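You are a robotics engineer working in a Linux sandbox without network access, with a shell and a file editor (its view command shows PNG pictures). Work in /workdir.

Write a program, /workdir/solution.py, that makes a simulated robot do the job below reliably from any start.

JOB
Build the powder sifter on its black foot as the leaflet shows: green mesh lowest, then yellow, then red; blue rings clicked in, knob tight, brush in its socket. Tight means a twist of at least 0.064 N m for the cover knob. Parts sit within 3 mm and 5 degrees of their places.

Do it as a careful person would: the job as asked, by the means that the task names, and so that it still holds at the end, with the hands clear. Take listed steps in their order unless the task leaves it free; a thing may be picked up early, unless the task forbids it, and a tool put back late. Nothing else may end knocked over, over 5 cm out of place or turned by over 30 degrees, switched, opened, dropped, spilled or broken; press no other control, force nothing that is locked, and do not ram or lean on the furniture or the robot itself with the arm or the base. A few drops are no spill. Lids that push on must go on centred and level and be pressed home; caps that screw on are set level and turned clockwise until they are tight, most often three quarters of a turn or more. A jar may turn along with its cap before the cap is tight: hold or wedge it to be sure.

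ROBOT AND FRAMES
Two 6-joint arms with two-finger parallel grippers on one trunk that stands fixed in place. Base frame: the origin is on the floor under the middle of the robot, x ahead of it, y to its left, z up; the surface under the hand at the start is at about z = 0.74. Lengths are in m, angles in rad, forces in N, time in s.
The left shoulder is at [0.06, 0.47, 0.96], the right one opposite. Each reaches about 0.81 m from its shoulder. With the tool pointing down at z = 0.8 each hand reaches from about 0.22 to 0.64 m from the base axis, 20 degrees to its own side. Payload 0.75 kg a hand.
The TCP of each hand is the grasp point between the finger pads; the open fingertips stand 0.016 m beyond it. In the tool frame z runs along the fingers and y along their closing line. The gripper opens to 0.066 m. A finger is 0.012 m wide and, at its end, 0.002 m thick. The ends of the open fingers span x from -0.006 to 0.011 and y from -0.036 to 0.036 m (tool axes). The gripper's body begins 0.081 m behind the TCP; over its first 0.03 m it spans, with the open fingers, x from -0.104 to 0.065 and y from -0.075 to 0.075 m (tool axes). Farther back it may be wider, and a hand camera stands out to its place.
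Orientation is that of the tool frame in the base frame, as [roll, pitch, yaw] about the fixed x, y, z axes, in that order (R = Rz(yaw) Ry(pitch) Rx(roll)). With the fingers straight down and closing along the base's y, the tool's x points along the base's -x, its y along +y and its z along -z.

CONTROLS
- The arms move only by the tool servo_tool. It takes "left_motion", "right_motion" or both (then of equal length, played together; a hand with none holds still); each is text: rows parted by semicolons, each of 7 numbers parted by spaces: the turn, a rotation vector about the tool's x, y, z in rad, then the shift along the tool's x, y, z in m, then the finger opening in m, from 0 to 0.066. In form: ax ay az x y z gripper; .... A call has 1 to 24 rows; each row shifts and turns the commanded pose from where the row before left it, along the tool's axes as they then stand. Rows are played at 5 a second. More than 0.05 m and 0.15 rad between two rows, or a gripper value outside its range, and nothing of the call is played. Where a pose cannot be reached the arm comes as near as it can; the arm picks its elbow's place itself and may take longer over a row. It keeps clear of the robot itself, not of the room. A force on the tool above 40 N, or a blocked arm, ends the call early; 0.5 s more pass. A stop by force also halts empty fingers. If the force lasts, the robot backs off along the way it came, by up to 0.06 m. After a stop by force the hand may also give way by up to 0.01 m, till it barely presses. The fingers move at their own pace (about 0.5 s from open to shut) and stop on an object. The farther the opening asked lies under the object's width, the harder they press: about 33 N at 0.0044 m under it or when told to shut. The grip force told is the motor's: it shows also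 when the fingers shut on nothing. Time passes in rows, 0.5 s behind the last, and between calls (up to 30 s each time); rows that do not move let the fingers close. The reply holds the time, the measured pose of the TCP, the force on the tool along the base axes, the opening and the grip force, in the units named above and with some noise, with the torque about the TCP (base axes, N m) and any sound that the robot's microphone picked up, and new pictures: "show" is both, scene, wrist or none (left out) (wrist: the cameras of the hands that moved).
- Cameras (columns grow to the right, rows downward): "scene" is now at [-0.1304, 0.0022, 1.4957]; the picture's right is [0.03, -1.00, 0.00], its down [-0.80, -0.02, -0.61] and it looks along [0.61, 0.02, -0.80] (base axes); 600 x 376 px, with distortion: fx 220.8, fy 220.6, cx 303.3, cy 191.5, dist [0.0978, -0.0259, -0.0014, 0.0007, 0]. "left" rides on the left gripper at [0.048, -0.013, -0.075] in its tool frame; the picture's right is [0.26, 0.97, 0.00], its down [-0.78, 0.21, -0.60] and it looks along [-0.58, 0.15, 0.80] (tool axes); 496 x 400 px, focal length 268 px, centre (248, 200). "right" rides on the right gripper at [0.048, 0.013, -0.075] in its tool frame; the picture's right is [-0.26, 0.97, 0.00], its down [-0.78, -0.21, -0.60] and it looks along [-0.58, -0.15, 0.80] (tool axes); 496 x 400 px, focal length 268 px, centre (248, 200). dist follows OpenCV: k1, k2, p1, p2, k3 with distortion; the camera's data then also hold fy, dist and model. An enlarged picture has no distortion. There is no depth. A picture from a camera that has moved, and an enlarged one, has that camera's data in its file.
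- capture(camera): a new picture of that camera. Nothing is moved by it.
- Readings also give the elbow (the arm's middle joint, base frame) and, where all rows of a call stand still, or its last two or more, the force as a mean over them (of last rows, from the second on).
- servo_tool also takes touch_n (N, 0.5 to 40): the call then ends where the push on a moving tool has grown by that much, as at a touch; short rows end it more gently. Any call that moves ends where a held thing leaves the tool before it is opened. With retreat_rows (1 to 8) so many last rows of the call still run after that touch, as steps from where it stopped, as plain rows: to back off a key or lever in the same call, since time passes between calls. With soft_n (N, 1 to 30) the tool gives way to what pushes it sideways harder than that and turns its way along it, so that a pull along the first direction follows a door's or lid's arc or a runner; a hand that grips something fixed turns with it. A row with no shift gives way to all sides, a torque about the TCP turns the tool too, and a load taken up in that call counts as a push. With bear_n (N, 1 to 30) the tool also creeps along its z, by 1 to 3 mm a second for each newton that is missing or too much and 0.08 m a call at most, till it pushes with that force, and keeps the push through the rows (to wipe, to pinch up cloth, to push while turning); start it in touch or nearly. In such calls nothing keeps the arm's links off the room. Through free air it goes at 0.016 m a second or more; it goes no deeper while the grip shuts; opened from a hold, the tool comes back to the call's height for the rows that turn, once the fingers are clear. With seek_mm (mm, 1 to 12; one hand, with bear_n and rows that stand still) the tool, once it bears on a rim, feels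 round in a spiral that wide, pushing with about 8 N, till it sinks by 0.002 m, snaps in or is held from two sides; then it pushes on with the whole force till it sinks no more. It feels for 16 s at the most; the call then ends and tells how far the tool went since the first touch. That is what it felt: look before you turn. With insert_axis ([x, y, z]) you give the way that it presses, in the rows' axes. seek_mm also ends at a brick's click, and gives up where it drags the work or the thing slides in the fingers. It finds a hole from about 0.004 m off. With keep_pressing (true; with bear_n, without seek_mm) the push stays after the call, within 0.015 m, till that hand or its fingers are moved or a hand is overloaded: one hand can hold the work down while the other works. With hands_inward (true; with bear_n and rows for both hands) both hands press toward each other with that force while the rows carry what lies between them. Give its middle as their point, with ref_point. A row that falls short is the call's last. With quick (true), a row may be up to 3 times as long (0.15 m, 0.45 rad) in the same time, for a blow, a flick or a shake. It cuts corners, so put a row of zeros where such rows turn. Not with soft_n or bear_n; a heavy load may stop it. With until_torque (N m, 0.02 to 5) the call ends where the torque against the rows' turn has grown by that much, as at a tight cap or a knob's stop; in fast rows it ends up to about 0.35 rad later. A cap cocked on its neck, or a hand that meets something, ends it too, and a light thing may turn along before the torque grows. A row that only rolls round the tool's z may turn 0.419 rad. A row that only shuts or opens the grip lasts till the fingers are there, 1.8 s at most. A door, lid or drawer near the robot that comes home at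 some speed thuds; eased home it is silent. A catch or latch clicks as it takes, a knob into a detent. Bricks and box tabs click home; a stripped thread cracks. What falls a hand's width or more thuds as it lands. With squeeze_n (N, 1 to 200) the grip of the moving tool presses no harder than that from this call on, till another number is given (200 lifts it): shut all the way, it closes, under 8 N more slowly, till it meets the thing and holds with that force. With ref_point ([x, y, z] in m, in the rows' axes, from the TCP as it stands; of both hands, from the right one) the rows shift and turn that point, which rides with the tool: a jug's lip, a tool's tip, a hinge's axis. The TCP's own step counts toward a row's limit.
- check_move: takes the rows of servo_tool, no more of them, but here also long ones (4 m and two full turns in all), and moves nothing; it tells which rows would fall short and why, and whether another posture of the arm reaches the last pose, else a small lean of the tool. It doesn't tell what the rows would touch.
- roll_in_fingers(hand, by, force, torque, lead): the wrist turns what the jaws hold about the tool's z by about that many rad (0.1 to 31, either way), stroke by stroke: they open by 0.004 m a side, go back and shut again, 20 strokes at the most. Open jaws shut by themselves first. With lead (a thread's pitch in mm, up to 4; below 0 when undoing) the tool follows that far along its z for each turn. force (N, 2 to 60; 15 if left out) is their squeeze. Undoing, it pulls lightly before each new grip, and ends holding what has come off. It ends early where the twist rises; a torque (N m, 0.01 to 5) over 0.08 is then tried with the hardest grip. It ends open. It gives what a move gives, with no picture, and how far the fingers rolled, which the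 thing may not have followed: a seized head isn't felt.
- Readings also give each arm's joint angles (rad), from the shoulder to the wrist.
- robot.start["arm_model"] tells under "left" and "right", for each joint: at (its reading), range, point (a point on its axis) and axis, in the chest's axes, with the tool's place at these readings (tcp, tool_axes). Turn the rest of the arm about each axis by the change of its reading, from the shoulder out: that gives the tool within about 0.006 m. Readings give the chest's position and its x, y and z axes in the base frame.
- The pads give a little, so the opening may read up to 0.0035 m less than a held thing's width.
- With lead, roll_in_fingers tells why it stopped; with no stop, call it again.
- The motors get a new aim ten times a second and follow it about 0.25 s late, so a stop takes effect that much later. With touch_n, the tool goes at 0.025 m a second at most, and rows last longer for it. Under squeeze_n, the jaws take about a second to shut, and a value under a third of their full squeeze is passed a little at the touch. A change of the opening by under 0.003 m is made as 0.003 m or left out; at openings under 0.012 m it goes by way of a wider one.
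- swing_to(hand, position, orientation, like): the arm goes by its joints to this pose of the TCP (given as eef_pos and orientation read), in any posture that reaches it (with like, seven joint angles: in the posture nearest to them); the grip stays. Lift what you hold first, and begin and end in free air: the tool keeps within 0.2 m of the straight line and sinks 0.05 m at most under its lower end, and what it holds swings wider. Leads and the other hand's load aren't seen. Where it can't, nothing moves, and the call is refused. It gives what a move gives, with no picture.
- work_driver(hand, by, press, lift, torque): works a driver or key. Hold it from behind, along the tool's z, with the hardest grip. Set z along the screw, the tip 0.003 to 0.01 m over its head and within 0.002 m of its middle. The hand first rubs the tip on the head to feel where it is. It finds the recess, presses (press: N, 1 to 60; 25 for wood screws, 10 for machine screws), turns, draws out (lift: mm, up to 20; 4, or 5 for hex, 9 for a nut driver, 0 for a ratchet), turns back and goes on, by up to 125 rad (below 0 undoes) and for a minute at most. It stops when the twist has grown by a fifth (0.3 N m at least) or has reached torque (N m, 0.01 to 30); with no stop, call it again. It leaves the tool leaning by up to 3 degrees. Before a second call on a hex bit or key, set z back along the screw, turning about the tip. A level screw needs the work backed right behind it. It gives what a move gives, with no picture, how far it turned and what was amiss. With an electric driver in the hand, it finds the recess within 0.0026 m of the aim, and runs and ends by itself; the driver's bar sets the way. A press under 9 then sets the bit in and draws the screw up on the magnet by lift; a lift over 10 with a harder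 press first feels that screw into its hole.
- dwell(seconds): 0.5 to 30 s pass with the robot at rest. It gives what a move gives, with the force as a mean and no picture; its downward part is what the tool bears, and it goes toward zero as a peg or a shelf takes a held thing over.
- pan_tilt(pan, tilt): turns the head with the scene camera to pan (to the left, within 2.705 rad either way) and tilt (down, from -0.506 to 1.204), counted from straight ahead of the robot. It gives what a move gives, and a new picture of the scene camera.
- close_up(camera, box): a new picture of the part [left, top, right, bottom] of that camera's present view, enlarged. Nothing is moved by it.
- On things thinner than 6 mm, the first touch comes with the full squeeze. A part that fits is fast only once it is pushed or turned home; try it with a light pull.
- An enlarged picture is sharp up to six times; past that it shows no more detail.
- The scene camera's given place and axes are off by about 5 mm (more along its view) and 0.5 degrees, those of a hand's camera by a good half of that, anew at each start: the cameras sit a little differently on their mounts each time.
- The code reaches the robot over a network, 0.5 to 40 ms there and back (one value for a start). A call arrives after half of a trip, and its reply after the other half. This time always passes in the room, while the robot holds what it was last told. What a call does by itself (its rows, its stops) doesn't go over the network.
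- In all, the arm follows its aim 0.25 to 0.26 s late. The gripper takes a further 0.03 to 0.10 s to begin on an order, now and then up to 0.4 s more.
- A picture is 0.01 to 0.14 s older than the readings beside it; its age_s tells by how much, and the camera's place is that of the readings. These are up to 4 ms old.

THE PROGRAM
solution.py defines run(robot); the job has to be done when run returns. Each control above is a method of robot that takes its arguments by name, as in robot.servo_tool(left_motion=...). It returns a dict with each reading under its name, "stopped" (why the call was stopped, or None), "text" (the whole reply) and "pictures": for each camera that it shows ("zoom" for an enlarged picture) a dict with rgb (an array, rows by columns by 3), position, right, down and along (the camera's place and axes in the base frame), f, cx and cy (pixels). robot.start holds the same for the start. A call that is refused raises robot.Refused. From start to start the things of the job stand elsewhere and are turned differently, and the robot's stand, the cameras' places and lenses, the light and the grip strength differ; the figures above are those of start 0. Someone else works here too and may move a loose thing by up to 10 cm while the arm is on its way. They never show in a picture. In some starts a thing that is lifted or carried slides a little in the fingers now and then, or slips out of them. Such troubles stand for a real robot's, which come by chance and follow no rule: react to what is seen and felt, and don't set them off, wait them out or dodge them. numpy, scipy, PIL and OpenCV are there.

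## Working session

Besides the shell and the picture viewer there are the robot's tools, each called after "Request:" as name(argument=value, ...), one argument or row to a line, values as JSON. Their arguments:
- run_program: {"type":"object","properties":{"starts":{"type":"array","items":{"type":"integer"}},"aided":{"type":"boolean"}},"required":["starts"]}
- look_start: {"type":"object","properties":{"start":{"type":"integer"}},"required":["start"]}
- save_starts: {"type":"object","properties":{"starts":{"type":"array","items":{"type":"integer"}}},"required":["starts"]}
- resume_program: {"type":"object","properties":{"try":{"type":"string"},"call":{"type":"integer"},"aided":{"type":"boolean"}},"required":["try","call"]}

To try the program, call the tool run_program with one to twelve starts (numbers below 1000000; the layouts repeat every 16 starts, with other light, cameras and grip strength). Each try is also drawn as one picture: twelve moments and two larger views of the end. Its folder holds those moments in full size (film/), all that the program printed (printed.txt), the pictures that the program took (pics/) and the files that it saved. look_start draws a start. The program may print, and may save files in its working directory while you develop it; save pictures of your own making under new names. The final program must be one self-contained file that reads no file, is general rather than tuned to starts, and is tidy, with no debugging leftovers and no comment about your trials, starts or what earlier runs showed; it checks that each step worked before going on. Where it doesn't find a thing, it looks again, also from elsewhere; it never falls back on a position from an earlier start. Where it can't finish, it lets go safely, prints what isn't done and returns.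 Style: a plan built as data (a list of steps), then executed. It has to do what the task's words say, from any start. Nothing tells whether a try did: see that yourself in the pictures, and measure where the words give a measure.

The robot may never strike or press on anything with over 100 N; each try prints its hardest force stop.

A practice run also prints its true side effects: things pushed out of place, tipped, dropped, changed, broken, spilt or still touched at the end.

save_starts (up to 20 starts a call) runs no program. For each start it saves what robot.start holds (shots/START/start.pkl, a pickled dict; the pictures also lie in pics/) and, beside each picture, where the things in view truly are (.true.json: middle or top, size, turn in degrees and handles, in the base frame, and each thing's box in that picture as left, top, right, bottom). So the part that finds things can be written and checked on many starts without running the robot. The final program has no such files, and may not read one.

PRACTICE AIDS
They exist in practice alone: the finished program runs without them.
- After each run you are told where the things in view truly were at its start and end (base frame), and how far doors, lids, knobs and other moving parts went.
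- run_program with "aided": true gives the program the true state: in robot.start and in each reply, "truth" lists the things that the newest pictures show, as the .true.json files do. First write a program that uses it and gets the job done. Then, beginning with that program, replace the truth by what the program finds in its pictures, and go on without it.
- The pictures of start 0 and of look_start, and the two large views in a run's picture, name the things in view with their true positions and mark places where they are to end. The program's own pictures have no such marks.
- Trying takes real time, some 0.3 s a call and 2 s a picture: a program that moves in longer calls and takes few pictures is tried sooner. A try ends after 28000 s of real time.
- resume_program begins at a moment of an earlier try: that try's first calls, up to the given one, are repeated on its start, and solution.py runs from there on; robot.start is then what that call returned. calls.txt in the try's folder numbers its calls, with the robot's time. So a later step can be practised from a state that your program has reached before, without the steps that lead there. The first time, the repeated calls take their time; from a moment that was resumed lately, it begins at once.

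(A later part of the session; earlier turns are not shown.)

```bash
cd /workdir/dev; cat src/h_work.py
```

```text
# -------------------------------------------------------------------- work

class Builder:
    """Carries out the steps, and knows what lies about and what has been built."""

    def __init__(self, robot, plan):
        self.rig = Rig(robot)
        self.arms = list(self.rig.arms.values())
        self.left_to_do = list(plan)
        self.loose, self.built = [], []
        self.hold = None
        self.vacated = []                                       # places on the board that parts were taken from
        self.tried = []                                         # the grips (arm, lean, side) tried in this step
        self.shunned = []                                       # the holds in which its part would not go in
        self.delivered = False                                  # whether the step's part may lie on the stack
        self.disturbed = False                                  # whether the board has to be surveyed anew
        self.clicks = 0                                         # those heard before this step
        self.tight = False                                      # whether the knob is
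        self.centrings = 0                                      # tries at centring the stack since then
        self.scene_error = np.zeros(3)                          # of the scene camera's given place
        self.watchers = {arm: Eye(arm) for arm in self.arms}    # of a hand that stands back from the stack
        self.carriers = {arm: Eye(arm) for arm in self.arms}    # of a hand that is over it

    def other(self, arm):
        return self.rig.arms[OTHER[arm.side]]

    def topmost(self, shape):
        return [thing for thing in self.built if thing.shape is shape][-1]

    def seat(self, step):
        return self.topmost(step.base).pose.raised(step.seat)

    def marks(self, step):
        return [self.topmost(shape) for shape in step.marks]

    # ------------------------------------------------------------ getting about

    def space(self, without=()):
        return Space([thing for thing in self.built + self.loose if thing not in without], self.built[:1])

    def space_at_seat(self, step):
        """The free space for a hand at the step's seat; its grips suit what lies under that."""
        under = [thing for thing in self.built if thing.shape is not SOCKET and step.shape is not BRUSH]
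        return self.space(under + [thing for thing in self.loose if self.beneath(thing)])

    def beneath(self, thing):
        return [part for part in self.built if norm((thing.pose.p - part.pose.p)[:2]) < part.shape.radius]

    def space_at(self, thing):
        """The free space for a hand that takes the thing from the board, or off the stack."""
        return self.space([thing] + self.beneath(thing))

    def body(self, arm):
        return self.hold.body() if self.hold and self.hold.arm is arm else hand_points(arm.width)

    def park(self, arm):
        if norm(arm.pose.p - parking_pose(arm).p) > 0.04:
            self.swing(arm, parking_pose(arm))

    def swing(self, arm, goal):
        for stop in route(arm, arm.against_sag(goal), self.body(arm), self.space()):
            arm.swing(*stop)

    def travel(self, arm, goal, make_room=True):
        """Swings to the goal, after parking the other arm if it is in the way."""
        other, body = self.other(arm), self.body(arm)
        way = poses_along(arm, route(arm, arm.against_sag(goal), body, self.space()))
        if make_room and min(distance_between(pose.out(body), other.pose.out(self.body(other))) for pose in way) < 0.06:
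            self.park(other)
        try:
            self.swing(arm, goal)
        except Refusal:
            self.park(other)
            self.park(arm)
            self.swing(arm, goal)

    def post(self, arm, target, others):
        """Brings a hand to where it watches the target, clear of those points."""
        eye = self.watchers[arm]
        self.travel(arm, best_post(arm, target, self.space(), others, eye.blind_spots), make_room=False)
        if arm.opening != WIDE:
            arm.grip(WIDE, 2)
        return eye

    # ------------------------------------------------------------------ finding

    def missing(self):
        """The kinds of the parts that are still needed, but have not been found."""
        known = [thing.kind for thing in self.loose + ([self.hold.thing] if self.hold else [])]
        return list((Counter(step.kind for step in self.left_to_do) - Counter(known)).elements())

    def overview(self):
        for arm in self.arms:
            self.park(arm)
        view = self.rig.panorama()
        view.pose = view.pose.shifted(-self.scene_error)
        return view

    def get_bearings(self):
        """Finds the foot and the parts with the scene camera, and ties their places to what the hands see."""
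        view = self.overview()
        for arm in self.arms:
            self.rig.measure_mount(arm)
        self.built = search(view, [(FOOT, None)], [])
        if not self.built:
            raise Setback('the foot is not to be seen')
        foot = self.built[0]
        sight = foot.pose.p - view.pose.p
        nearer = sight * (BOARD - foot.pose.p[2]) / sight[2]
        foot.pose, view.pose = Pose(foot.pose.p + nearer), view.pose.shifted(nearer)
        self.loose = survey(view, self.missing(), self.built)
        errors, sockets = [], []
        for arm in self.arms:
            eye = self.post(arm, foot.middle, self.other(arm).pose.out(hand_points(WIDE)))
            eye.anchor = HERE
            eye.settle_on([foot], [], 0.05)
            errors.append((foot.pose.p - eye.anchor.into(foot.pose.p)) * [1, 1, 0])
            socket = Thing(SOCKET, foot.pose.shifted(SOCKET_ON_FOOT))
            sockets.append(find(SOCKET, socket.pose, eye.look(0.02, socket), 0.02, 0.1 * DEG, as_hiders([foot])))
            self.park(arm)
        way = sum((found.pose.p - foot.pose.p) * found.score ** 4 for found in sockets)
        log('socket', [(s.pose.p - foot.pose.p) * 1e3 for s in sockets], [s.score for s in sockets], 'errors', errors)  #DBG
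        self.built.append(Thing(SOCKET, foot.pose.shifted(about(2, azimuth_of(-way)) @ SOCKET_ON_FOOT)))
        error = np.mean(errors, axis=0)
        self.scene_error += error - nearer
        for thing in self.built + self.loose:
            thing.pose = thing.pose.shifted(-error)
        for eye in self.watchers.values():
            eye.anchor = eye.anchor.shifted(-error)

    def look_for(self, kind):
        """Surveys the board anew, and then with the hands' cameras till a part of the kind is found."""
        view = self.overview()
        self.loose = [thing for thing in self.loose if self.delivered and self.beneath(thing)]
        self.loose += survey(view, self.missing(), self.built)
        self.disturbed = False
        for arm in self.arms:
            for lookout in lookouts(arm, self.built[0].pose.p):
                if any(thing.kind == kind for thing in self.loose):
                    return
                self.travel(arm, lookout)
                self.loose += search(self.rig.look(arm.side), [kind], self.built + self.loose)
        if not any(thing.kind == kind for thing in self.loose):
            raise Setback('the %s is nowhere to be seen' % kind[0].name)

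    def sight(self, arm, shape, guess, reach, tilt):
        """Where the hand's own camera finds a part, by that hand's readings."""
        view = self.rig.look(arm.side, around(guess, shape.radius + reach, 0, shape.height))
        found = find(shape, guess, view, reach, tilt)
        if found.score < (0.36 if shape.small or shape is MESH else 0.28):
            raise Lost('the %s is not where it was' % shape.name)
        return found.pose

    # ------------------------------------------------------------------ picking

    def best_put(self, step, arm, lean, side):
        cost, put = best_put(arm, step.shape, self.seat(step), step.depth + HOVER, lean, side, self.space_at_seat(step))
        if put and step.clicks:
            seat = self.seat(step)
            cost += max(best_press(self.other(arm), seat, seat * put.tool, self.space(self.built))[0] - 3, 0)
        cost += 0.7 * self.tried.count((arm, lean, side))
        return cost + 3 * sum(hold.arm is arm and hold.lean >= lean for hold in self.shunned), put

    def carries(self, step, things):
        """The ways to take one of the things to the seat in one hand: cost, thing, arm and grasp."""
        ways = [(np.inf, None, None, None)]
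        for arm in self.arms:
            for lean, side in step.grips:
                cost = self.best_put(step, arm, lean, side)[0]
                cost += 1.5 * lean + (0.8 if side * arm.model.shoulder[1] < 0 else 0)
                for thing in things if cost < np.inf else ():
                    more, grasp = best_pick(arm, thing, lean, side, self.space_at(thing))
                    ways.append((cost + more, thing, arm, grasp))
        return ways

    def free_spots(self, thing):
        """Poses on the board, near the foot or where parts have lain, at which there is room for the thing."""
        spots = self.built[0].pose.p + [(x, y, 0) for x in (-0.14, -0.08, -0.02, 0.04) for y in np.arange(-5, 6) * 0.05]
        spots = np.vstack([spots, *self.vacated])
        gaps = self.space([thing]).gaps(spots) - thing.shape.bulk[:, 0].max()
        return [Pose(spot) for spot, gap in zip(spots, gaps) if gap > min(0.02, gaps.max() - 0.005)]

    def relay_spot(self, step, thing, arm, grasp):
        """The best spot to set the thing down on for a better carry: cost of both moves, pose and grasp."""
        space, options = self.space([thing]), [(np.inf, None, None)]
        onward = [(hand, *grip, self.best_put(step, hand, *grip)[0]) for hand in self.arms for grip in step.grips]
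        onward = sorted((way for way in onward if way[3] < np.inf), key=lambda way: way[3] + 1.5 * way[1])[:3]
        for spot in self.free_spots(thing):
            cost, put = best_put(arm, step.shape, spot, HOVER, grasp.lean, grasp.side, space)
            if cost < np.inf:
                ways = [more + best_pick(hand, Thing(step.shape, spot), *grip, space)[0]
                        for hand, *grip, more in onward]
                options.append((cost + min(ways + [30]), spot, put))
        return min(options, key=lambda option: option[0])

    def choose(self, step):
        """The thing, arm and grasp to begin with, and whether they take it all the way to its seat."""
        things = [thing for thing in self.loose if thing.kind == step.kind]
        things = [thing for thing in things if self.beneath(thing)] or things
        cost, *direct = min(self.carries(step, things), key=lambda way: way[0])
        log('choice', cost)  #DBG
        if cost < 4.5 or (cost < np.inf and step.shape is BRUSH):
            return (*direct, True)
        picks = [(*best_pick(arm, thing, lean, side, self.space_at(thing)), thing, arm)
                 for thing in things for arm in self.arms for lean, side in step.grips]
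        picks = [pick for pick in picks if pick[0] < np.inf]
        picks.sort(key=lambda pick: pick[0] + 3 * abs(pick[1].lean - 22 * DEG))
        for more, grasp, thing, arm in picks[:4] if step.shape is not BRUSH else ():
            if more + self.relay_spot(step, thing, arm, grasp)[0] + 2 < cost:
                return thing, arm, grasp, False
        if cost == np.inf:
            raise Lost('there is no way to take the %s' % step.name)
        return (*direct, True)

    def fetch(self, step):
        """Takes a part for the step in a grip that suits its seat, by way of the board if need be."""
        for _ in range(5):
            if self.disturbed or not any(thing.kind == step.kind for thing in self.loose):
                self.look_for(step.kind)
            thing, arm, grasp, direct = self.choose(step)
            log('plan', arm.side, 'lean %.0f' % (grasp.lean / DEG), thing.pose.p, direct)  #DBG
            self.tried.append((arm, grasp.lean, grasp.side))
            self.travel(arm, best_view(arm, thing, thing.pose * grasp.tool, self.space()))
            if arm.opening != thing.shape.opening:
                arm.grip(thing.shape.opening)
            before = thing.pose
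            thing.pose = self.sight(arm, thing.shape, before, 0.03, (12 if thing.shape is SWEEPER else 5) * DEG)
            cost, grasp = best_pick(arm, thing, grasp.lean, grasp.side, self.space_at(thing), as_it_stands=True)
            if cost == np.inf or norm(thing.pose.axis - before.axis) > 8 * DEG:
                continue
            self.pick(arm, thing, grasp)
            if direct:
                return
            self.put_aside(step)
        raise Setback('the %s could not be brought into a good grip' % step.name)

    def pick(self, arm, thing, grasp):
        """Brings the fingers over the thing, lowers them, grips and lifts."""
        shape, part = thing.shape, thing.pose
        gap = 0.015 if shape is BRUSH else max(shape.height - shape.pinch_height, 0.008) + 0.012
        self.swing(arm, (part * grasp.tool).shifted((gap + 0.018) * part.axis))
        over = arm.against_sag((part * grasp.tool).shifted(gap * part.axis))
        for _ in range(4):
            arm.come_down_to(over, part.axis)
            part = self.sight(arm, shape, part, 0.01, 2 * DEG)
            wanted = (part * grasp.tool).shifted(gap * part.axis)
            miss = wanted.p - arm.pose.p
            log('   miss', miss * 1e3, 'q', arm.joints)  #DBG
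            if norm(np.cross(miss, part.axis)) < 1.6 * MM:
                break
            over = arm.aim.turned(rotvec(wanted.R @ arm.pose.R.T), arm.aim.p).shifted(miss)
        for left in (5 * MM, 0):
            miss = (part * grasp.tool).p - arm.pose.p
            down = min(miss @ part.axis + left, -0.1 * MM)
            arm.glide(arm.aim.shifted(down * part.axis + 0.5 * (miss - (miss @ part.axis) * part.axis)), step=0.005)
            if left:
                part = self.sight(arm, shape, part, 0.006, 1 * DEG)
        log('   at grasp', part.R.T @ (arm.pose.p - (part * grasp.tool).p) * 1e3, arm.read('wrist_force'))  #DBG
        arm.grip(0.0, 4)
        log('   width', arm.width)  #DBG
        if not max(0.6 * shape.thickness - 2.5 * MM, 0.5 * MM) < arm.width < shape.thickness + 3 * MM:
            arm.grip(shape.opening)
            raise Lost('the %s was missed' % shape.name)
        self.hold, self.delivered = Hold(arm, thing, grasp), False
        self.loose.remove(thing)
        self.vacated.append(np.append(thing.pose.p[:2], BOARD))
        arm.rise(UP * (0.045 if shape is BRUSH else 0.03))
        self.hold.check()

    def put_aside(self, step):
        """Sets the held part down on the board, where it is easy to take again."""
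        hold = self.hold
        arm, thing = hold.arm, hold.thing
        cost, spot, put = self.relay_spot(step, thing, arm, hold)
        if cost == np.inf:
            raise Setback('there is no room to set the %s down' % step.name)
        tool = spot * put.tool
        self.travel(arm, tool.shifted(0.045 * UP))
        hold.check()
        arm.come_down_to(arm.against_sag(tool.shifted(0.02 * UP)))
        arm.follow(arm.line(arm.aim, arm.aim.shifted(-0.035 * UP), 0.004), touch_n=4)
        log('   aside', (arm.pose.p - tool.p) * 1e3, arm.read('wrist_force'))  #DBG
        thing.pose = Pose(np.append(hold.pose.p[:2], BOARD))
        self.loose.append(thing)
        self.delivered = False
        self.let_go(0.0)

    def let_go(self, depth):
        arm, shape = self.hold.arm, self.hold.shape
        arm.grip(shape.thickness + 12 * MM)
        self.hold = None
        if shape is BRUSH:
            arm.glide(arm.aim.shifted(0.015 * UP).raised(-0.05), step=0.012)
        else:
            arm.rise(UP * (shape.height - shape.pinch_height + depth + 0.012))

    # ------------------------------------------------------------------ building

    def watch(self, arm, step, others, stack):
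        """Posts a hand where its camera sees the step's seat, clear of those points, and ties it to the stack."""
        watcher = self.post(arm, self.seat(step).p + UP * (step.depth + 0.5 * step.shape.middle), others)
        watcher.settle_on(self.marks(step), stack)
        return watcher

    def place(self, step):
        """Brings the held part over its seat and fits it, while the other hand watches; returns that hand's eye."""
        hold, seat = self.hold, self.seat(step)
        arm, own = hold.arm, self.carriers[hold.arm]
        cost, put = self.best_put(step, arm, hold.lean, hold.side)
        if cost == np.inf:
            raise Setback('the %s is not held so that it reaches its seat' % step.name)
        hover = seat.raised(step.depth + HOVER) * put.tool
        body = hand_points(step.shape.thickness)
        taken = np.vstack([pose.out(body) for pose in (seat * put.tool, hover, waiting_pose(hover))])
        bias = own.anchor.into(hover.p) - hover.p
        self.travel(arm, waiting_pose(hover).shifted(bias))
        hold.check()
        watcher = self.watch(self.other(arm), step, taken, self.built)
        hold.check()
        self.delivered = True
        self.swing(arm, waiting_pose(hover).shifted(bias))
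        arm.swing(arm.against_sag(hover.shifted(bias)))
        placing = Placing(step, self.topmost(step.base), self.marks(step), self.built, hold, watcher, own)
        placing.lower()
        if step.clicks:
            self.click_in(placing)
        else:
            self.let_go(step.depth)
        self.swing(arm, waiting_pose(hover))
        return watcher

    def click_in(self, placing):
        """Presses a ring home with the holding hand on one side and the other hand's fingertips opposite."""
        arm, seat, height = placing.arm, placing.seat, placing.height
        other, eye = self.other(arm), placing.watcher
        rests = {arm: placing.shift(UP * (1.5 * MM - height))}
        tool = placing.own.anchor * arm.pose
        cost, press = best_press(other, seat, tool, self.space(self.built))
        if cost == np.inf:
            raise Setback('there is no way to press with both hands')
        spot = press.out(HEEL) - seat.p
        post, hover = other.aim, (eye.anchor.inverse() * press).shifted(0.022 * UP)
        other.swing(other.against_sag(hover.raised(-0.07)))
        other.glide(other.against_sag(hover), step=0.02, opening=0.0)
        ring = eye.anchor.inverse() * seat.raised(height)
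        for attempt in range(4):
            ring = self.sight(other, RING.in_fingers(seat.inverse() * tool, arm.width), ring, 0.02, 3 * DEG)
            miss = ring.out(spot) - other.pose.out(HEEL)
            log('   presser miss', miss * 1e3)  #DBG
            if attempt and norm(np.cross(miss, ring.axis)) < 2 * MM:
                break
            other.come_down_to(other.aim.shifted(miss + 0.008 * ring.axis))
            miss = -0.008 * ring.axis
        rests[other] = other.aim.shifted(miss + (1.5 * MM - height) * UP)
        self.rig.move_together(rests, (0.4, 0.7, 0.9, 1))
        level = other.pose.p[2]
        for force in (4, 7, 9, 11, 13, 15):
            self.rig.move_together({hand: hand.pressing(rest, force) for hand, rest in rests.items()}, (0.5, 1, 1, 1))
            log('   press', force, *[(h.side, h.pose.p * 1e3, h.read('wrist_force')) for h in rests])  #DBG
            if self.clicked() or other.pose.p[2] < level - 9 * MM:
                break
        self.rig.move_together(rests, (0.5, 1, 1))
        if self.clicked():
            self.let_go(placing.step.depth)
        other.rise(0.015 * UP)
        other.glide(other.aim.raised(-0.07), step=0.025, opening=WIDE)
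        other.swing(post)
        if not self.clicked():
            raise Setback('the ring did not click')

    def clicked(self):
        """Whether a ring has snapped in since the last part was added."""
        return self.rig.clicks > self.clicks

    def inspect(self, step, watcher):
        """Where the watcher sees the step's part on the stack, seated or askew; None if it doesn't."""
        placed, base, hiders = Thing(step.shape, self.seat(step)), self.topmost(step.base), as_hiders(self.built)
        view = watcher.look(0.01, placed)
        found = find(step.shape, placed.pose, view, 0.008, 3 * DEG, hiders)
        least = 0.35
        if step.covers:         # a bare base looks much like the part, but still more like itself
            least = max(least, fit(base.shape, base.pose, view, MM, 0.3 * DEG, as_hiders(self.built, base)).score)
        log('SEATED', step.shape.name, (found.pose.p - placed.pose.p) * 1e3, found.pose.axis[:2] / DEG, 'least %.2f' % least, found.score)  #DBG
        if found.score > least and step.sits(found.pose, placed.pose):
            return found.pose
        fits = [found for found in find_askew(step.shape, placed.pose, watcher.look(0.032, placed), hiders)
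                if found.score > max(least, 0.4) and found.pose.p[2] > placed.pose.p[2] - 5 * MM]
        for found in sorted(fits, key=lambda found: found.merit)[-1:]: log('ASKEW', step.shape.name, (found.pose.p - placed.pose.p) * 1e3, found.pose.axis[:2] / DEG, found.score)  #DBG
        return max(fits, key=lambda found: found.merit).pose if fits else None

    def overlook(self, arm, stack):
        """Posts a hand where its camera sees all of the stack, and ties it to the foot."""
        self.park(self.other(arm))
        eye = self.post(arm, stack[0].pose.p + 0.07 * UP, self.other(arm).pose.out(hand_points(WIDE)))
        eye.settle_on(stack[:1], stack)
        return eye

    def review(self, arm, step):
        """Posts a hand to inspect the step's part.  If that may hide or mimic its base, the foot is seen first."""
        self.park(self.other(arm))
        others = self.other(arm).pose.out(hand_points(WIDE))
        stack, base = self.built + [Thing(step.shape, self.seat(step))], self.topmost(step.base)
        if not step.covers:
            return self.watch(arm, step, others, stack)
        self.overlook(arm, stack)
        eye = self.post(arm, stack[-1].middle, others)
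        with suppress(Setback):
            eye.tie(eye.look(0.01, base), base, 0.01, DEG, stack)
        return eye

    def confirm(self, step, watcher=None):
        """Whether the part sits in its place, seen from both sides if need be; if it doesn't, it counts as loose."""
        self.loose = [thing for thing in self.loose if thing.kind != step.kind or not self.beneath(thing)]
        seen = watcher and self.inspect(step, watcher)
        for arm in sorted(self.arms, key=lambda arm: len(self.watchers[arm].blind_spots)):
            if not (seen and step.sits(seen, self.seat(step))):
                seen = self.inspect(step, self.review(arm, step)) or seen
        if seen and step.sits(seen, self.seat(step)) and (self.clicked() or not step.clicks):
            return True
        if seen:
            self.loose.append(Thing(step.shape, seen, step.colour))
        self.delivered, self.disturbed = bool(seen), not seen
        return False

    def stack_offset(self, place):
        """How far the knob stands off that place on the foot's axis, by the crossed sights of both hands."""
        top = Thing(KNOB, place)
        weights, pulls = np.zeros((3, 3)), np.zeros(3)
        for arm in self.arms:
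            eye = self.overlook(arm, self.built)
            found = find(KNOB, place, eye.look(0.014, top), 0.009, 0.5 * DEG, as_hiders(self.built))
            log('   OFFSET', arm.side, (found.pose.p - top.pose.p) * 1e3, found.score, eye.place)  #DBG
            if found.score > 0.36 and norm(found.pose.p - place.p) < 0.012:
                sight = unit(top.pose.p - eye.place)
                weight = np.eye(3) - 0.98 * np.outer(sight, sight)
                weights, pulls = weights + weight, pulls + weight @ (found.pose.p - top.pose.p)
        log('OFFSET', np.linalg.solve(weights + 0.03 * np.eye(3), pulls) * 1e3)  #DBG
        return np.linalg.solve(weights + 0.03 * np.eye(3), pulls) * [1, 1, 0]

    def reach_knob(self, step, offset):
        """Brings the nearer hand to the knob, ready for strokes about the place where that should be."""
        knob = self.seat(step).raised(step.left)
        arm = min(self.arms, key=lambda arm: norm(arm.model.shoulder - knob.p))
        self.park(self.other(arm))
        knob = self.carriers[arm].anchor.inverse() * knob
        tools = best_stroke(arm, knob, self.space_at_seat(step))
        log('stroke', arm.side, len(tools), 'lean %.0f' % (180 - tools[0].tilt / DEG))  #DBG
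        self.travel(arm, (knob * tools[len(tools) // 2]).raised(-0.04).shifted(0.02 * UP))
        screwing = Screwing(arm, knob, step, tools)
        screwing.approach(offset)
        return screwing

    def tighten(self, step):
        """Screws the knob down till it is tight, and centres it till the stack is seen to stand true."""
        for _ in range(6):
            offset = self.stack_offset(self.seat(step).raised(0 if self.tight else 0.5 * step.left))
            if self.tight and norm(offset) < min(1.3 + 0.3 * self.centrings, 2.8) * MM:
                return
            self.centrings += 1
            screwing = self.reach_knob(step, offset)
            if not self.tight:
                screwing.run_down()
                self.tight, self.centrings = True, 1
            screwing.centre()
            screwing.leave()
        raise Setback('the stack does not stand true')

    # ---------------------------------------------------------------- the steps

    def add(self, step):
        """Adds the step's part to the stack; after a setback it takes up the work where that stands."""
        if self.hold or not (self.delivered and self.confirm(step)):
            if not self.hold:
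                self.fetch(step)
            if not self.confirm(step, self.place(step)):
                raise Setback('the %s does not sit right' % step.name)
        if step.screws:
            self.tighten(step)
        self.built.append(Thing(step.shape, self.seat(step), step.colour))
        self.left_to_do.remove(step)
        self.delivered, self.tried, self.shunned, self.clicks = False, [], [], self.rig.clicks
        for eye in self.watchers.values():
            eye.blind_spots.clear()

    def free_hands(self):
        """Opens a hand that has no part to carry, and lifts both off what they may touch."""
        if self.hold and not self.hold.firm:
            self.hold, self.disturbed = None, True
        for arm in self.arms:
            if arm.opening == 0 and not (self.hold and self.hold.arm is arm):
                arm.grip(min(arm.width + 14 * MM, WIDE), 2, squeeze_n=200)
            if arm.aim and self.space().clearance(arm.pose, self.body(arm)) < 0.02:
                arm.back_off()

    def persist(self, action, *step):
        """Tries the action till it works.  A part that won't go in is taken anew, and a lost one is looked for."""
        for attempt in range(ATTEMPTS):
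            try:
                if attempt:
                    self.free_hands()
                if attempt and attempt % 2 == 0 and self.hold and self.hold.thing.shape is not BRUSH:
                    self.shunned.append(self.hold)
                    self.put_aside(*step)
                return action(*step)
            except Setback as setback:
                log('SETBACK', setback)  #DBG
                self.disturbed |= isinstance(setback, Lost)
                trouble = setback
        raise trouble

    def stand_down(self):
        """Sets down what is still held, and takes the hands away."""
        self.free_hands()
        if self.hold:
            self.put_aside(self.left_to_do[0])
        for arm in self.arms:
            self.park(arm)
```

```bash
cd /workdir; ls -d tries/* runs/* 2>/dev/null | tail -5; ls | head -40; cat dev/mockall.sh; cat dev/src/b_parts.py
```

```text
runs/031_start919
runs/031_start920
runs/031_start921
runs/031_start922
runs/031_start923
dev
pics
runs
shots
solution.py
start0
#!/bin/bash
# mockall.sh SEED RATE
(for s in 0 1 2 3 4 5 6 7; do python mock.py $s $1 $2; done) > /tmp/m1.txt 2>&1 & (for s in 8 9 10 11 12 13 14 15; do python mock.py $s $1 $2; done) > /tmp/m2.txt 2>&1; wait; cat /tmp/m1.txt /tmp/m2.txt | grep -v 'is built'
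for s in $(seq 0 15); do echo $s $(grep -e ' plan ' /tmp/mock/x_start$s/log.txt | awk '{printf "%s%s%s ", toupper(substr($4,1,1)), $6, ($NF=="True"?"":"*")}'); done
# ------------------------------------------------------------------- parts

class Shape:
    """The drawing of a round part, in mm above its underside.

    tubes (inner radius, outer radius, low, high) are its bulk, rims (radius, height) the circles
    that show as edges, and walls (radius, low, high) the cylinders whose sides show.  pinch tells
    how it is taken: the radius of the pinched wall (0 for a pin or hub), the height of the
    fingertips and the thickness between them.  spokes (radius, height) bound what else stands out.
    """

    def __init__(self, name, tubes, rims=(), walls=(), middle=None, pinch=(0, 0, 0), spokes=(), lines=()):
        self.name = name
        self.tubes = np.reshape(tubes, (-1, 4)) * MM
        self.rims = np.reshape(rims, (-1, 2)) * MM
        self.walls = np.reshape(walls, (-1, 3)) * MM
        self.lines = np.reshape(lines, (-1, 2, 3)) * MM
        self.bulk = np.vstack([self.tubes[:, [1, 3]], np.reshape(spokes, (-1, 2)) * MM])
        self.radius, self.height = self.tubes[:, [1, 3]].max(0, initial=0)
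        self.middle = self.height if middle is None else middle * MM
        self.pinch_radius, self.pinch_height, self.thickness = np.array(pinch) * MM
        self.opening = self.thickness + 22 * MM
        self.small = bool(self.radius < 30 * MM)
        self.slender = bool(self.height > 4 * self.radius)
        self.hulls = []

    def in_fingers(self, tool, opening):
        """This shape with the fingers of a tool at that pose in its frame, which hide some of it."""
        both = copy.copy(self)
        for side in (-1, 1):
            corners = np.vstack([finger_edges(opening, side, back) for back in (0, 40, 72)])
            both.hulls = both.hulls + [ConvexHull(tool.out(corners)).equations - [0, 0, 0, 0.8 * MM]]
        return both


FOOT = Shape('foot', [(0, 61.5, 0, 12), (51, 58, 12, 21)],
             [(58, 22.3), (52.7, 22.7), (50.8, 20.4), (62, 11.7), (61.3, 0), (58.1, 14.4)], [(62, 1, 11)])
SOCKET = Shape('socket', [(7.5, 12.6, 0, 26)],
               [(12.25, 26.5), (9.4, 26.6), (7.4, 24.4), (12.6, 0), (12.65, 26)], [(12.6, 1, 25)])
PAN = Shape('pan', [(48, 50, 2, 36), (0, 48, 0, 3)], [(50, 36), (47.95, 36), (50, 2)], [(50, 3, 35)],
            pinch=(49, 24, 2))
FRAME = Shape('frame', [(47.5, 50, 25, 37), (43, 50, 7, 25), (43, 46.5, 0, 7)],
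              [(50, 37), (47.75, 37), (43, 25), (47, 25), (43, 0), (50, 7)], [(50, 8, 36)], pinch=(46.5, 19.5, 7))
MESH = Shape('mesh', [(38.2, 46.5, 0, 4), (0, 12, 0, 4), (0, 5.9, 4, 22)],
             [(46.5, 4), (38.2, 4), (12, 4), (4.3, 22), (5.9, 20.5), (46.5, 0.8)], [(5.9, 5, 20)],
             middle=4, pinch=(0, 11.5, 11.8))
RING = Shape('ring', [(47.5, 51.5, 11.6, 19.3), (43, 51.5, 7.3, 11.6), (43, 46.5, 0, 7.3)],
             [(51.5, 19.3), (48, 19.3), (43, 11.55), (46.9, 11.6), (43, 0), (51.5, 7.3)], [(51.5, 8, 19)],
             pinch=(47.2, 9.5, 8.5))
SWEEPER = Shape('sweeper', [(6.6, 11, 0, 14)], [(11, 13.6), (7.6, 14), (6.6, 12.9), (10.9, -0.2)], [(11, 5, 13)],
                pinch=(0, 9, 22), spokes=[(37, 5)])
COVER = Shape('cover', [(0, 51, 6, 10), (0, 20, 10, 12), (43, 46.5, 0, 6), (0, 8, 10, 23), (0, 3, 23, 34)],
              [(51, 10), (51, 6), (8, 13), (8, 23), (2, 34)], [(8, 14, 22), (2.9, 24, 33)],
              middle=10, pinch=(0, 18, 16))
KNOB = Shape('knob', [(0, 12.4, 0, 14), (0, 10, 14, 18)], [(10.05, 18), (12.6, 13.9), (12.65, 0)], [(12.6, 1, 13)],
             pinch=(0, 8, 25))
BRUSH = Shape('brush', [(0, 6.5, 1, 70), (0, 7.5, 70, 88), (0, 8, 88, 119)],
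              [(7.5, 70.3), (7.5, 88), (8.5, 119), (5, 0)], [(6.6, 26, 68), (7.6, 72, 86)],
              middle=70, pinch=(0, 50, 13), spokes=[(14, 25), (12, 119)])

SOCKET_ON_FOOT = np.array([-86, 0, 17]) * MM
NOTHING = Shape('nothing', [])
HERE = Pose(np.zeros(3))
TIP = np.array([3.7, 0, 16]) * MM       # between the fingertips, in the tool's frame
HEEL = np.array([8.5, 0, 16]) * MM      # their lowest edge when the tool leans


def finger_edges(opening, side, back):
    """Points on the four long edges of a finger, that many mm behind its tip, in the tool's frame."""
    across = np.array([(-1.1, -0.1), (8.5, -0.1), (8.6, 2.05), (-1.1, 2.0)])
    slopes = np.array([(-0.357, 0.097), (0.207, 0.097), (0.207, 0.422), (-0.357, 0.3)])
    x, y = (across + back * slopes).T
    return np.column_stack([x, side * (y + opening / MM / 2), np.full(4, 16.0 - back)]) * MM


def fingertips(opening):
    """The edges by which the fingertips show to their own camera."""
    lines = []
    for side in (-1, 1):
        tip, near, far = (finger_edges(opening, side, back) for back in (0, 20, 30))
        lines += [(tip[0], far[0]), (tip[0], tip[1]), (tip[2], near[2])]
    return Shape('fingertips', [], middle=16, lines=np.array(lines) / MM)


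def hand_points(opening):
    """Points that span the hand with its cameras, in the tool's frame."""
    points = [finger_edges(opening, side, back) for side in (-1, 1) for back in (0, 10, 22, 36, 52, 70)]
    for box in ([(-35, 35), (-75, 75), (-111, -81)], [(35, 65), (-28, 28), (-105, -68)],
                [(-104, -50), (-25, 25), (-150, -84)], [(-40, 40), (-40, 40), (-220, -130)]):
        ticks = [np.linspace(low, high, int((high - low) / 30) + 2) for low, high in box]
        points.append(np.stack(np.meshgrid(*ticks), -1).reshape(-1, 3) * MM)
    return np.vstack(points)


class Grasp:
    """A tool's pose in the frame of a part.  A wall is pinched on that side of the tool's heading."""

    def __init__(self, shape, azimuth, lean, side):
        self.azimuth, self.lean, self.side = azimuth, lean, side
        R = tool_axes(azimuth, lean)
        ahead, aside = 2 * MM * np.tan(lean), 0.0
        if shape.pinch_radius:
            ahead = 0.35 * (shape.height - shape.pinch_height + 3 * MM) * np.tan(lean + 12 * DEG)
            aside = side * np.sqrt(shape.pinch_radius ** 2 - ahead ** 2)
        self.tool = Pose(ahead * heading(azimuth) + aside * R[:, 1] + shape.pinch_height * UP - R @ TIP, R)
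```

```bash
cd /workdir/runs/031_start914; grep -v -e 'fit#' -e ' option ' -e grain log.txt 2>/dev/null | grep -n -B30 -A14 'SETBACK' | cut -c1-220 | head -90; ls | head -20
```

```text
1-[12 4s] mount left [-0.4436  0.5758  3.9122] 0.9244514069993947
2-[13 4s] mount right [1.1861 0.3967 2.9545] 0.9311987413876236
3-[23 20s] socket [array([-86.2916,   7.4947,  16.8272]), array([-86.6088,  -2.6058,  16.9973])] [0.6760072119517324, 0.7147704927488078] errors [array([0.0047, 0.0057, 0.    ]), array([0.0016, 0.0132, 0.    ])]
4-[23 20s] STEP pan
5-[23 20s] choice 1.0297442586766543
6-[23 20s] plan left lean 36 [0.5982 0.1209 0.7536] True
7-[29 28s]    miss [ -4.4007   2.9231 -10.5126] q [ 0.621  0.799  1.267 -0.668  0.625  1.021]
8-[31 31s]    miss [-0.6411 -1.6797  0.621 ] q [ 0.621  0.815  1.271 -0.663  0.639  1.023]
9-[33 34s]    miss [ 0.8097 -0.4127 -0.3872] q [ 0.625  0.808  1.285 -0.675  0.627  1.033]
10-[36 36s]    at grasp [-2.5966  2.0743 -1.327 ] [-7.4  5.   3.1]
11-[37 38s]    width 0.0027
12-[45 46s]    gap [ -4.3469   7.056  -53.3848] tilt [0.8896 4.0434] [-11.2  10.4   0.4] w 2.7
13-[47 49s]    gap [  0.1718   2.5407 -18.8623] tilt [0.0288 0.1049] [-8.1  7.8  1.6] w 2.7
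14-[49 52s]    gap [ -0.7975  -0.2051 -14.9543] tilt [-0.2776  0.2932] [ 0.  -0.7  2.4] w 2.7
15-[51 54s]    gap [-1.1967 -0.6854 -6.9197] tilt [-0.3484  0.3601] [ 1.6 -1.6  2.8] w 2.7
16-[53 55s]    gap [-0.1468 -0.5482  0.5171] tilt [0.0429 0.6142] [-8.3  8.3  3.6] w 2.7
17-[57 59s] SEATED pan [ 0.2835  0.7305 -0.6819] [0.0547 0.103 ] least 0.41 0.7319417071184408
18-[57 59s] STEP frame
19-[57 59s] choice 0.8726646259971648
20-[57 59s] plan right lean 30 [0.333  0.0883 0.7534] True
21-[64 70s]    miss [ 2.5302 -2.5077 -1.0399] q [ 1.243  0.911  1.018 -0.529  1.168  1.548]
22-[66 74s]    miss [ 0.4193  0.6017 -1.0519] q [ 1.241  0.901  1.04  -0.543  1.155  1.564]
23-[69 76s]    at grasp [ 0.3854 -0.2351  0.5707] [0.8 3.  2.5]
24-[70 78s]    width 0.0053
25-[72 81s]    TEXT swing_to ['stopped (right hand): the held thing left the tool; the commanded pose is now the measured one']
26:[72 81s] SETBACK the right arm was stopped on its way
27-[83 86s] choice 0.9424777960769379
28-[83 86s] plan right lean 36 [0.3428 0.0731 0.7529] True
29-[89 100s]    miss [ 3.9355 -1.4099 -0.8195] q [ 1.253  0.878  1.126 -0.663  1.133  1.676]
30-[91 103s]    miss [-0.1295 -1.2944 -1.7593] q [ 1.248  0.88   1.122 -0.668  1.129  1.674]
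31-[94 106s]    at grasp [-0.4349 -0.5245  0.4811] [0.  3.  3.1]
32-[95 107s]    width 0.0056
33-[105 118s]    gap [ -3.369   -2.4592 -43.5444] tilt [-1.3945  0.1524] [-9.8 -8.5  1.1] w 5.6
34-[107 122s]    gap [  1.8026  -4.8889 -21.0265] tilt [-0.6086 -0.2214] [-0.5  0.1  4.4] w 5.5
35-[109 125s]    gap [ -1.2833   1.1436 -12.4802] tilt [ 0.0303 -0.3254] [2.5 2.  3.1] w 5.6
36-[111 128s]    gap [ 0.7154 -1.4577 -9.4386] tilt [-0.1577 -0.0281] [2.9 1.6 1.3] w 5.6
37-[113 132s]    gap [ -0.8277  -0.2876 -11.6967] tilt [-0.1312 -0.0708] [-3.  -1.5  1.3] w 5.6
38-[115 133s]    gap [-1.27    1.1162 -4.4979] tilt [-0.2503 -0.1975] [2.7 2.1 3. ] w 5.6
39-[117 134s]    gap [-0.2773  1.6894 -0.8577] tilt [-0.1591 -0.1008] [ 0.3 -0.2  2.7] w 5.6
40-[121 139s] SEATED frame [-0.7188 -0.8287 -0.6673] [ 0.0266 -0.0242] least 0.35 0.5478025785251789
--
58-[161 193s]    gap [ -0.3299   0.429  -16.085 ] tilt [-0.1556 -0.2421] [2.  2.7 3.4] w 10.4
59-[163 196s]    gap [  1.5389   2.2551 -12.6925] tilt [ 0.282  -0.0255] [-8.9 -8.6  0.8] w 10.4
60-[165 200s]    gap [ -0.086    1.1095 -18.0459] tilt [ 0.1355 -0.3669] [-0.4 -1.   2.8] w 10.4
61-[167 203s]    gap [  1.4568   0.4616 -12.541 ] tilt [ 0.101  -0.3654] [2.7 4.5 3. ] w 10.4
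62-[169 204s]    gap [ 0.4046 -0.4207 -6.5017] tilt [-0.0862 -0.6144] [2.9 2.3 4.2] w 10.4
63-[173 210s] SEATED mesh [-0.9109 -0.3351 -2.851 ] [ 0.153  -0.2588] least 0.35 0.5057441280677301
64-[173 210s] STEP ring
65-[173 210s] choice 0.9846467956283428
66-[173 210s] plan right lean 30 [ 0.6021 -0.2783  0.7486] True
67-[179 219s]    miss [ 0.1712 -5.7506 -2.6071] q [ 0.517  0.815  1.267 -0.55   1.134  1.82 ]
68-[181 222s]    miss [ 0.242  -0.0284 -0.389 ] q [ 0.51   0.815  1.276 -0.557  1.131  1.812]
69-[184 224s]    at grasp [-1.6255 -2.3862 -2.2005] [-7.3 -3.3  2.3]
70-[185 226s]    width 0.0066
71-[194 234s]    gap [ -2.6824  -1.1452 -49.2049] tilt [-2.331   0.6947] [-12.8 -10.6  -1. ] w 6.6
72-[196 237s]    gap [ -1.4064  -0.6287 -20.7321] tilt [-0.0606 -0.2168] [3.  2.  2.4] w 6.6
73-[198 241s]    gap [ -0.682   -1.5595 -13.7117] tilt [-0.5368 -0.2985] [2.  2.2 3.1] w 6.6
74-[200 244s]    gap [ 1.1866  0.0742 -9.4971] tilt [-0.2611  0.0411] [2.7 2.  3.2] w 6.4
75-[202 248s]    gap [  0.5669  -0.1704 -11.3348] tilt [-0.3424  0.113 ] [3.4 2.6 2.9] w 6.4
76-[204 249s]    gap [-0.2599 -0.9983 -3.669 ] tilt [-0.4363 -0.0575] [2.1 0.6 3.3] w 6.4
77-[207 252s]    presser miss [ -2.2369  -6.3354 -18.6884]
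78-[209 256s]    presser miss [ -0.5613   3.3371 -13.4257]
79-[211 259s]    presser miss [-0.9119  0.019  -8.2453]
80-[213 262s]    press 4 ('right', array([566.1, -56.4, 846.6]), array([-8.2, -6.9,  4.4])) ('left', array([500.7,  28.6, 854.5]), array([-1.4,  0.6,  8. ]))
81-[214 264s]    press 7 ('right', array([565.8, -56.4, 846.5]), array([2.4, 1.6, 7. ])) ('left', array([500.9,  28.3, 854. ]), array([ 0.6, -3.1, 10.5]))
82-[215 265s]    TEXT servo_tool ['heard: snap']
83-[215 265s]    press 9 ('right', array([565.2, -56.4, 845.4]), array([-4.5, -3.1,  6.6])) ('left', array([500.7,  28.2, 853.2]), array([ 4.1, -4.6, 10.6]))
84-[223 275s] SEATED ring [-1.3157  1.3456 -1.2788] [-0.0191  0.0371] least 0.35 0.7198222072033783
85-[223 275s] STEP sweeper
86-[223 275s] choice 1.0315277960456573
87-[223 275s] plan right lean 30 [ 0.4876 -0.1965  0.7513] True
88:[229 284s] SETBACK the sweeper is not where it was
89-[241 291s] choice 1.2587370678855203
90-[241 291s] plan right lean 36 [ 0.4533 -0.2609  0.7512] True
91-[246 301s]    miss [-0.9468 -3.2484 -2.5632] q [ 0.239  0.504  1.957  1.075  0.682 -2.002]
92-[248 304s]    miss [-0.6594  0.4525 -0.6273] q [ 0.232  0.508  1.96   1.07   0.684 -2.   ]
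93-[251 307s]    at grasp [-1.1888 -1.2101 -0.7017] [-1.9 -1.4  3.4]
94-[252 309s]    width 0.0209
95-[261 317s]    twofold [ 0.4548 -3.0535 -0.0718] [0.3862 1.2276]
96-[261 317s]    gap [ -0.6343   3.9298 -55.9004] tilt [-2.7299 -0.696 ] [-10.  -10.4   0.3] w 20.9
97-[266 321s]    twofold [ 0.5729 -2.8173  0.1254] [0.1944 1.0892]
98-[266 321s]    gap [  0.9875  -3.6579 -31.8023] tilt [-1.1478 -0.2813] [-2.  -1.8  1. ] w 20.9
99-[271 324s]    twofold [ 0.565  -2.5562  0.0571] [0.7139 1.4473]
100-[271 324s]    gap [  1.0341  -0.3854 -22.8638] tilt [ 0.1425 -0.2956] [0.2 0.7 2.6] w 20.9
101-[275 326s]    twofold [ 0.2708 -2.3471 -0.6206] [0.8285 1.4366]
102-[275 326s]    gap [  0.3792  -0.3749 -13.1818] tilt [ 0.1053 -0.176 ] [1.2 1.4 3. ] w 20.9
--
210-[537 646s]    at grasp [-1.0658 -1.284   0.5423] [0.2 1.2 4.5]
211-[538 648s]    width 0.0073
212-[546 655s]    gap [ -6.6155  -4.0068 -43.7834] tilt [-1.863   0.6939] [-13.3 -10.9  -2.7] w 7.1
calls.txt
film
film.png
log.txt
pics
printed.txt
rec.pkl
solution.py
v000.png
v001.png
v002.png
v003.png
v004.png
v005.png
v006.png
v007.png
v008.png
v009.png
v010.png
v011.png
```

```bash
cd /workdir/dev; cat mock.py | head -150; cat src/z_main.py
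```

```text
"""Kinematic stand-in for the robot with faked vision, to exercise the logic: mock.py START SEED FAULT_RATE [experiment.py]"""
import sys, os, json, pickle, time
sys.path.insert(0, '/workdir/dev')
import build as _b
start, seed, rate = int(sys.argv[1]), int(sys.argv[2]), float(sys.argv[3])
src = _b.text('lib', *sys.argv[4:5])
os.makedirs(f'/tmp/mock/x_start{start}', exist_ok=True); os.chdir(f'/tmp/mock/x_start{start}'); open('log.txt', 'w'); open('src.py', 'w').write(src)
exec(compile(src, 'src.py', 'exec'))
exec(open('/workdir/dev/truthy.py').read())
rng = np.random.default_rng(seed)
def fault(k=1.0): return rng.random() < rate * k
record_view = lambda *a: None
S0 = pickle.load(open(f'/workdir/shots/{start % 16}/start.pkl', 'rb'))
parts = truth_things(json.load(open(f'/workdir/shots/{start % 16}/pics/000_scene.true.json'))['things'])
XY = {0: (.55, -.11), 5: (.6, -.11), 11: (.6, -.11), 6: (.55, -.01), 8: (.65, -.01), 9: (.6, -.06), 12: (.6, -.06), 10: (.6, .04), 14: (.6, .04)}.get(start % 16, (.6, -.01))
foot = Pose([XY[0] - .059, XY[1], BOARD]); stack = [Thing(FOOT, foot), Thing(SOCKET, foot.shifted(SOCKET_ON_FOOT))]
SEATS = {PAN: {FOOT: 14.4}, FRAME: {PAN: 29, RING: 12.3, FRAME: 30}, MESH: {FRAME: 25}, RING: {FRAME: 29.7}, SWEEPER: {MESH: 4}, COVER: {RING: 13.3, PAN: 30, FRAME: 31}, KNOB: {COVER: 29}, BRUSH: {SOCKET: -2.5}}
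def note(*a): log('      WORLD', *a)
class Robot:
    class Refused(Exception): pass
    def __init__(s):
        s.start = S0; s.t = 0; s.snap = False; s.presses = 0
        s.k = {h: Kinematics(S0['arm_model'][h], np.array(S0['chest position'])) for h in OTHER}
        s.q = {h: np.delete(S0[h + '_joint angles'], 2) for h in OTHER}
        s.aim = {h: s.k[h].forward(s.q[h]) for h in OTHER}; s.pose = dict(s.aim); s.width = {h: WIDE for h in OTHER}; s.held = {h: None for h in OTHER}
        s.bias = {h: Pose(rng.normal(size=3) * 0.004) for h in OTHER}
        s.mount = {h: s.pose[h].inverse() * View(S0['pictures'][h]).pose for h in OTHER}
    def true(s, h): return s.bias[h] * s.pose[h]
    def set(s, h, aim):
        s.aim[h] = aim; q = s.k[h].joints(aim, s.q[h])
        if q is None: note('unreachable row'); return
        a = Arm.__new__(Arm); a.model = s.k[h]; s.q[h] = q + a.sag(q); before = s.pose[h]; s.pose[h] = s.k[h].forward(s.q[h])
        if s.held[h]:
            t, off = s.held[h]
            if t.shape is KNOB and t in stack and s.squeeze < 100:
                t.pose = Pose(t.pose.p + UP * rotvec(s.pose[h].R @ before.R.T)[2] / 6.28 * 0.001); cover = [x for x in stack if x.shape is COVER][0]; t.pose.p[2] = max(t.pose.p[2], cover.pose.p[2] + 0.023)
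            else: t.pose = s.true(h) * off
    squeeze = 200
    def release(s, h):
        t, _ = s.held[h]; s.held[h] = None
        if t in stack: return
        for b in stack[::-1]:
            if b.shape in SEATS[t.shape]:
                seat = b.pose.raised(SEATS[t.shape][b.shape] * MM); d = t.pose.p - seat.p
                if norm(d[:2]) < 0.003 and d[2] < 0.02:
                    t.pose = seat; stack.append(t)
                    if fault(1.5) and t.shape is not RING: t.pose = Pose.standing(seat.p + [0.002, 0, 0.009], [0.09, 0, 1]); note('askew', t.shape.name)
                    note('seated', t.shape.name, d * 1e3); return
                break
        p = t.pose.p * [1, 1, 0] + UP * BOARD
        if norm(p - foot.p) < 0.12: p = foot.p + unit(p - foot.p + [-0.01, 0, 0]) * 0.13
        t.pose = Pose(p); note('on board', t.shape.name, p)
    def fingers(s, h, w):
        if s.held[h]:
            if w > s.held[h][0].shape.thickness: s.release(h); s.width[h] = w
            return
        if w < 0.002 < s.width[h]:
            for t in sorted(parts, key=lambda t: abs(t.pose.into(s.true(h).out(TIP))[2] - t.shape.pinch_height) - (t.shape is KNOB and s.squeeze < 100)):
                l = t.pose.into(s.true(h).out(TIP))
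                if abs(np.hypot(*l[:2]) - t.shape.pinch_radius) < 0.012 and abs(l[2] - t.shape.pinch_height) < 0.016:
                    if t in stack and s.squeeze > 100:
                        if t.shape is RING and s.presses == 0: break
                        stack.remove(t)
                    s.held[h] = (t, s.true(h).inverse() * t.pose); s.width[h] = t.shape.thickness - 0.0005; return
        s.width[h] = w
    def reply(s, stopped=None, pictures=None):
        r = dict(stopped=stopped, t=s.t, text='heard: snap' if s.snap else '', pictures=pictures or {}); s.snap = False
        for h in OTHER:
            r.update({h + '_eef_pos': s.pose[h].p, h + '_orientation': Rotation.from_matrix(s.pose[h].R).as_euler('xyz'), h + '_width': s.width[h], h + '_joint angles': np.insert(s.q[h], 2, 0),
                      h + '_wrist_force': [0, 0, 0], h + '_ft_torque': [0, 0, 0], h + '_grip_force': 0})
        return r
    def chance(s, h):
        if s.held[h] and s.held[h][0] not in stack and fault(0.3): note('slip'); s.release(h); s.width[h] = 0.0
    def swing_to(s, hand, position, orientation, like):
        if fault(0.3): raise s.Refused('no way')
        s.t += 2.5; s.q[hand] = np.delete(like, 2); s.set(hand, Pose(position, Rotation.from_euler('xyz', orientation).as_matrix())); s.chance(hand)
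        if not s.held[hand] and fault(0.2):
            t = min((t for t in parts if t not in stack), key=lambda t: norm(t.pose.p - s.pose[hand].p), default=None)
            if t and not any(x and x[0] is t for x in s.held.values()) and t.shape is not BRUSH:
                p = t.pose.p + heading(rng.random() * 7) * 0.08
                if all(norm((p - o.pose.p)[:2]) > 0.11 for o in parts + stack if o is not t): t.pose = Pose(p); note('moved', t.shape.name)
        return s.reply()
    def servo_tool(s, left_motion=None, right_motion=None, squeeze_n=None, touch_n=None, **k):
        s.squeeze = squeeze_n or s.squeeze; stop = None
        for h, m in (('left', left_motion), ('right', right_motion)):
            if not m: continue
            rows = np.array([r.split() for r in m.split(';')], float)
            if len(rows) > 24 or np.linalg.norm(rows[:, :3], axis=1).max() > 0.15 or np.linalg.norm(rows[:, 3:6], axis=1).max() > 0.05: note('BAD ROWS', rows); raise s.Refused('rows')
            for r in rows:
                s.t += 0.2; s.fingers(h, r[6]); s.set(h, s.aim[h] * Pose(r[3:6], turn(r[:3])))
                if fault(0.01) or (touch_n and s.held[h] and s.held[h][0].pose.p[2] < BOARD): stop = 'force'; s.aim[h] = s.pose[h]; note('stop'); break
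        if left_motion and right_motion:
            s.presses += 1
            if s.presses >= 3 and not fault(3) and len(rows) == 4: s.snap, s.presses = True, -1
        s.t += 0.5
        return s.reply(stop)
    def picture(s, camera):
        p = dict(S0['pictures'][camera]); p['true'] = s.true(camera) * s.mount[camera] if camera in OTHER else View(p).pose; return p
    def capture(s, camera): return s.reply(pictures={camera: s.picture(camera)})
    def close_up(s, camera, box): return s.reply(pictures={'zoom': s.picture(camera)})
    def pan_tilt(s, pan, tilt): return s.capture('scene')
    def dwell(s, seconds): s.t += seconds; return s.reply()
_init = View.__init__
def _new(self, picture): _init(self, picture); self.true = picture.get('true')
View.__init__ = _new
Rig.panorama = lambda self: self.look('scene')
Rig.measure_mount = lambda self, arm: None
def seen(view, t):
    p = view.pose * view.true.inverse() * t.pose
    return Pose.standing(p.p + rng.normal(size=3) * 0.00015, p.axis + rng.normal(size=3) * 0.002)
def find(shape, guess, view, reach, tilt, hiders=()):
    if fault(0.05): raise Setback('out of sight')
    ps = [seen(view, t) for t in parts + stack[:2] if t.shape.name == shape.name]
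    p = min(ps, key=lambda p: norm(p.p - guess.p))
    ok = norm(p.p - guess.p) < 1.3 * reach + 0.004 and not fault(0.15)
    r = Fit(guess.turned(swing_between(guess.axis, p.axis), guess.p).shifted(p.p - guess.p) if ok else guess, 0.6 if ok else 0.2, 200)
    log('   fit', shape.name, (r.pose.p - guess.p) * 1e3, r.score); return r
def fit(shape, guess, view, shift, tilt, hiders=()): return find(shape, guess, view, 2 * np.max(shift), tilt)
_fit = fit
def fit(shape, guess, view, shift, tilt, hiders=()): return Fit(guess, 0.3, 100) if np.ndim(shift) == 0 and shift == MM else _fit(shape, guess, view, shift, tilt)
def find_askew(shape, seat, view, hiders): return [find(shape, seat, view, 0.03, 0)]
def search(view, kinds, known):
    kinds, out = list(kinds), []
    for t in parts + stack[:1]:
        if t.kind in kinds and (t not in stack or t.shape is FOOT) and not fault(1) and not any(k.kind == t.kind and norm(k.pose.p - t.pose.p) < 0.04 for k in known):
            kinds.remove(t.kind); out.append(Thing(t.shape, seen(view, t), t.kind[1]))
    return out
robot = Robot(); t0 = time.time()
run(Spy(robot))
print('start', start, 'seed', seed, 'sim %.0f s real %.0f s' % (robot.t, time.time() - t0), 'stack', len(stack) - 2, 'setbacks', open('log.txt').read().count('SETBACK'), 'bad rows', open('log.txt').read().count('BAD ROWS'))


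# -------------------------------------------------------------------- plan

class Step:
    """One part to add, with lengths in mm.

    seat is the height of its underside over that of its base, depth the way from first touch down
    to the seat, play how far off the middle it may be lowered, and left the way left as it is let go.
    The cameras take their bearings from the marks, which are the base if none are named.
    """

    def __init__(self, shape, base, seat, depth, play, left=1.5, colour=None, marks=(), clicks=False, screws=False,
                 least_lean=0):
        self.shape, self.base, self.colour, self.marks = shape, base, colour, marks or (base,)
        self.seat, self.depth, self.play, self.left = seat * MM, depth * MM, play * MM, left * MM
        self.clicks, self.screws = clicks, screws
        self.covers = shape.radius > MESH.radius        # whether it hides the rims of its base
        self.slant = (2.5 if shape.small else 1.3) * DEG
        self.grips = list(product(LEANS[LEANS >= least_lean * DEG], (-1, 1) if shape.pinch_radius else (0,)))
        self.kind = (shape, colour)
        self.name = ' '.join(filter(None, (colour, shape.name)))

    def sits(self, pose, seat):
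        """Whether a part seen at the pose is in its seat; one that screws on need only be on its thread."""
        x, y, z = pose.p - seat.p
        highest = (8 if self.screws else 3.5 if self.shape.small else 2.5) * MM
        return np.hypot(x, y) < 6 * MM and -4 * MM < z < highest and pose.tilt < 1.8 * self.slant


def sieve(colour, base, seat):
    return [Step(FRAME, base, seat, 7, 0.9),
            Step(MESH, FRAME, 25, 12, 0.7, colour=colour),
            Step(RING, FRAME, 29.7, 7.3, 0.8, left=2.5, clicks=True),
            Step(SWEEPER, MESH, 4, 18, 1.2, left=7, marks=(RING,))]


PLAN = [Step(PAN, FOOT, 14.4, 8.3, 1.0),
        *sieve('green', PAN, 29), *sieve('yellow', RING, 12.3), *sieve('red', RING, 12.3),
        Step(COVER, RING, 13.3, 6, 0.9),
        Step(KNOB, COVER, 23, 11, 0.9, left=6, screws=True),
        Step(BRUSH, SOCKET, -2.5, 29, 1.1, left=6, marks=(FOOT, SOCKET), least_lean=29)]


def run(robot):
    builder = Builder(robot, PLAN)
    try:
        builder.persist(builder.get_bearings)
        for step in PLAN:
            log('STEP', step.name)  #DBG
            builder.persist(builder.add, step)
        all_in = builder.clicks >= sum(step.clicks for step in PLAN)
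        print('The sifter is built.' if all_in else 'Not done: a ring was heard to pop out again.')
    except Setback as setback:
        print('Stopped, as %s. Not done: %s.' % (setback, ', '.join(step.name for step in builder.left_to_do)))
    try:
        builder.persist(builder.stand_down)
    except Setback as setback:
        print('The hands could not be taken away, as %s.' % setback)
```

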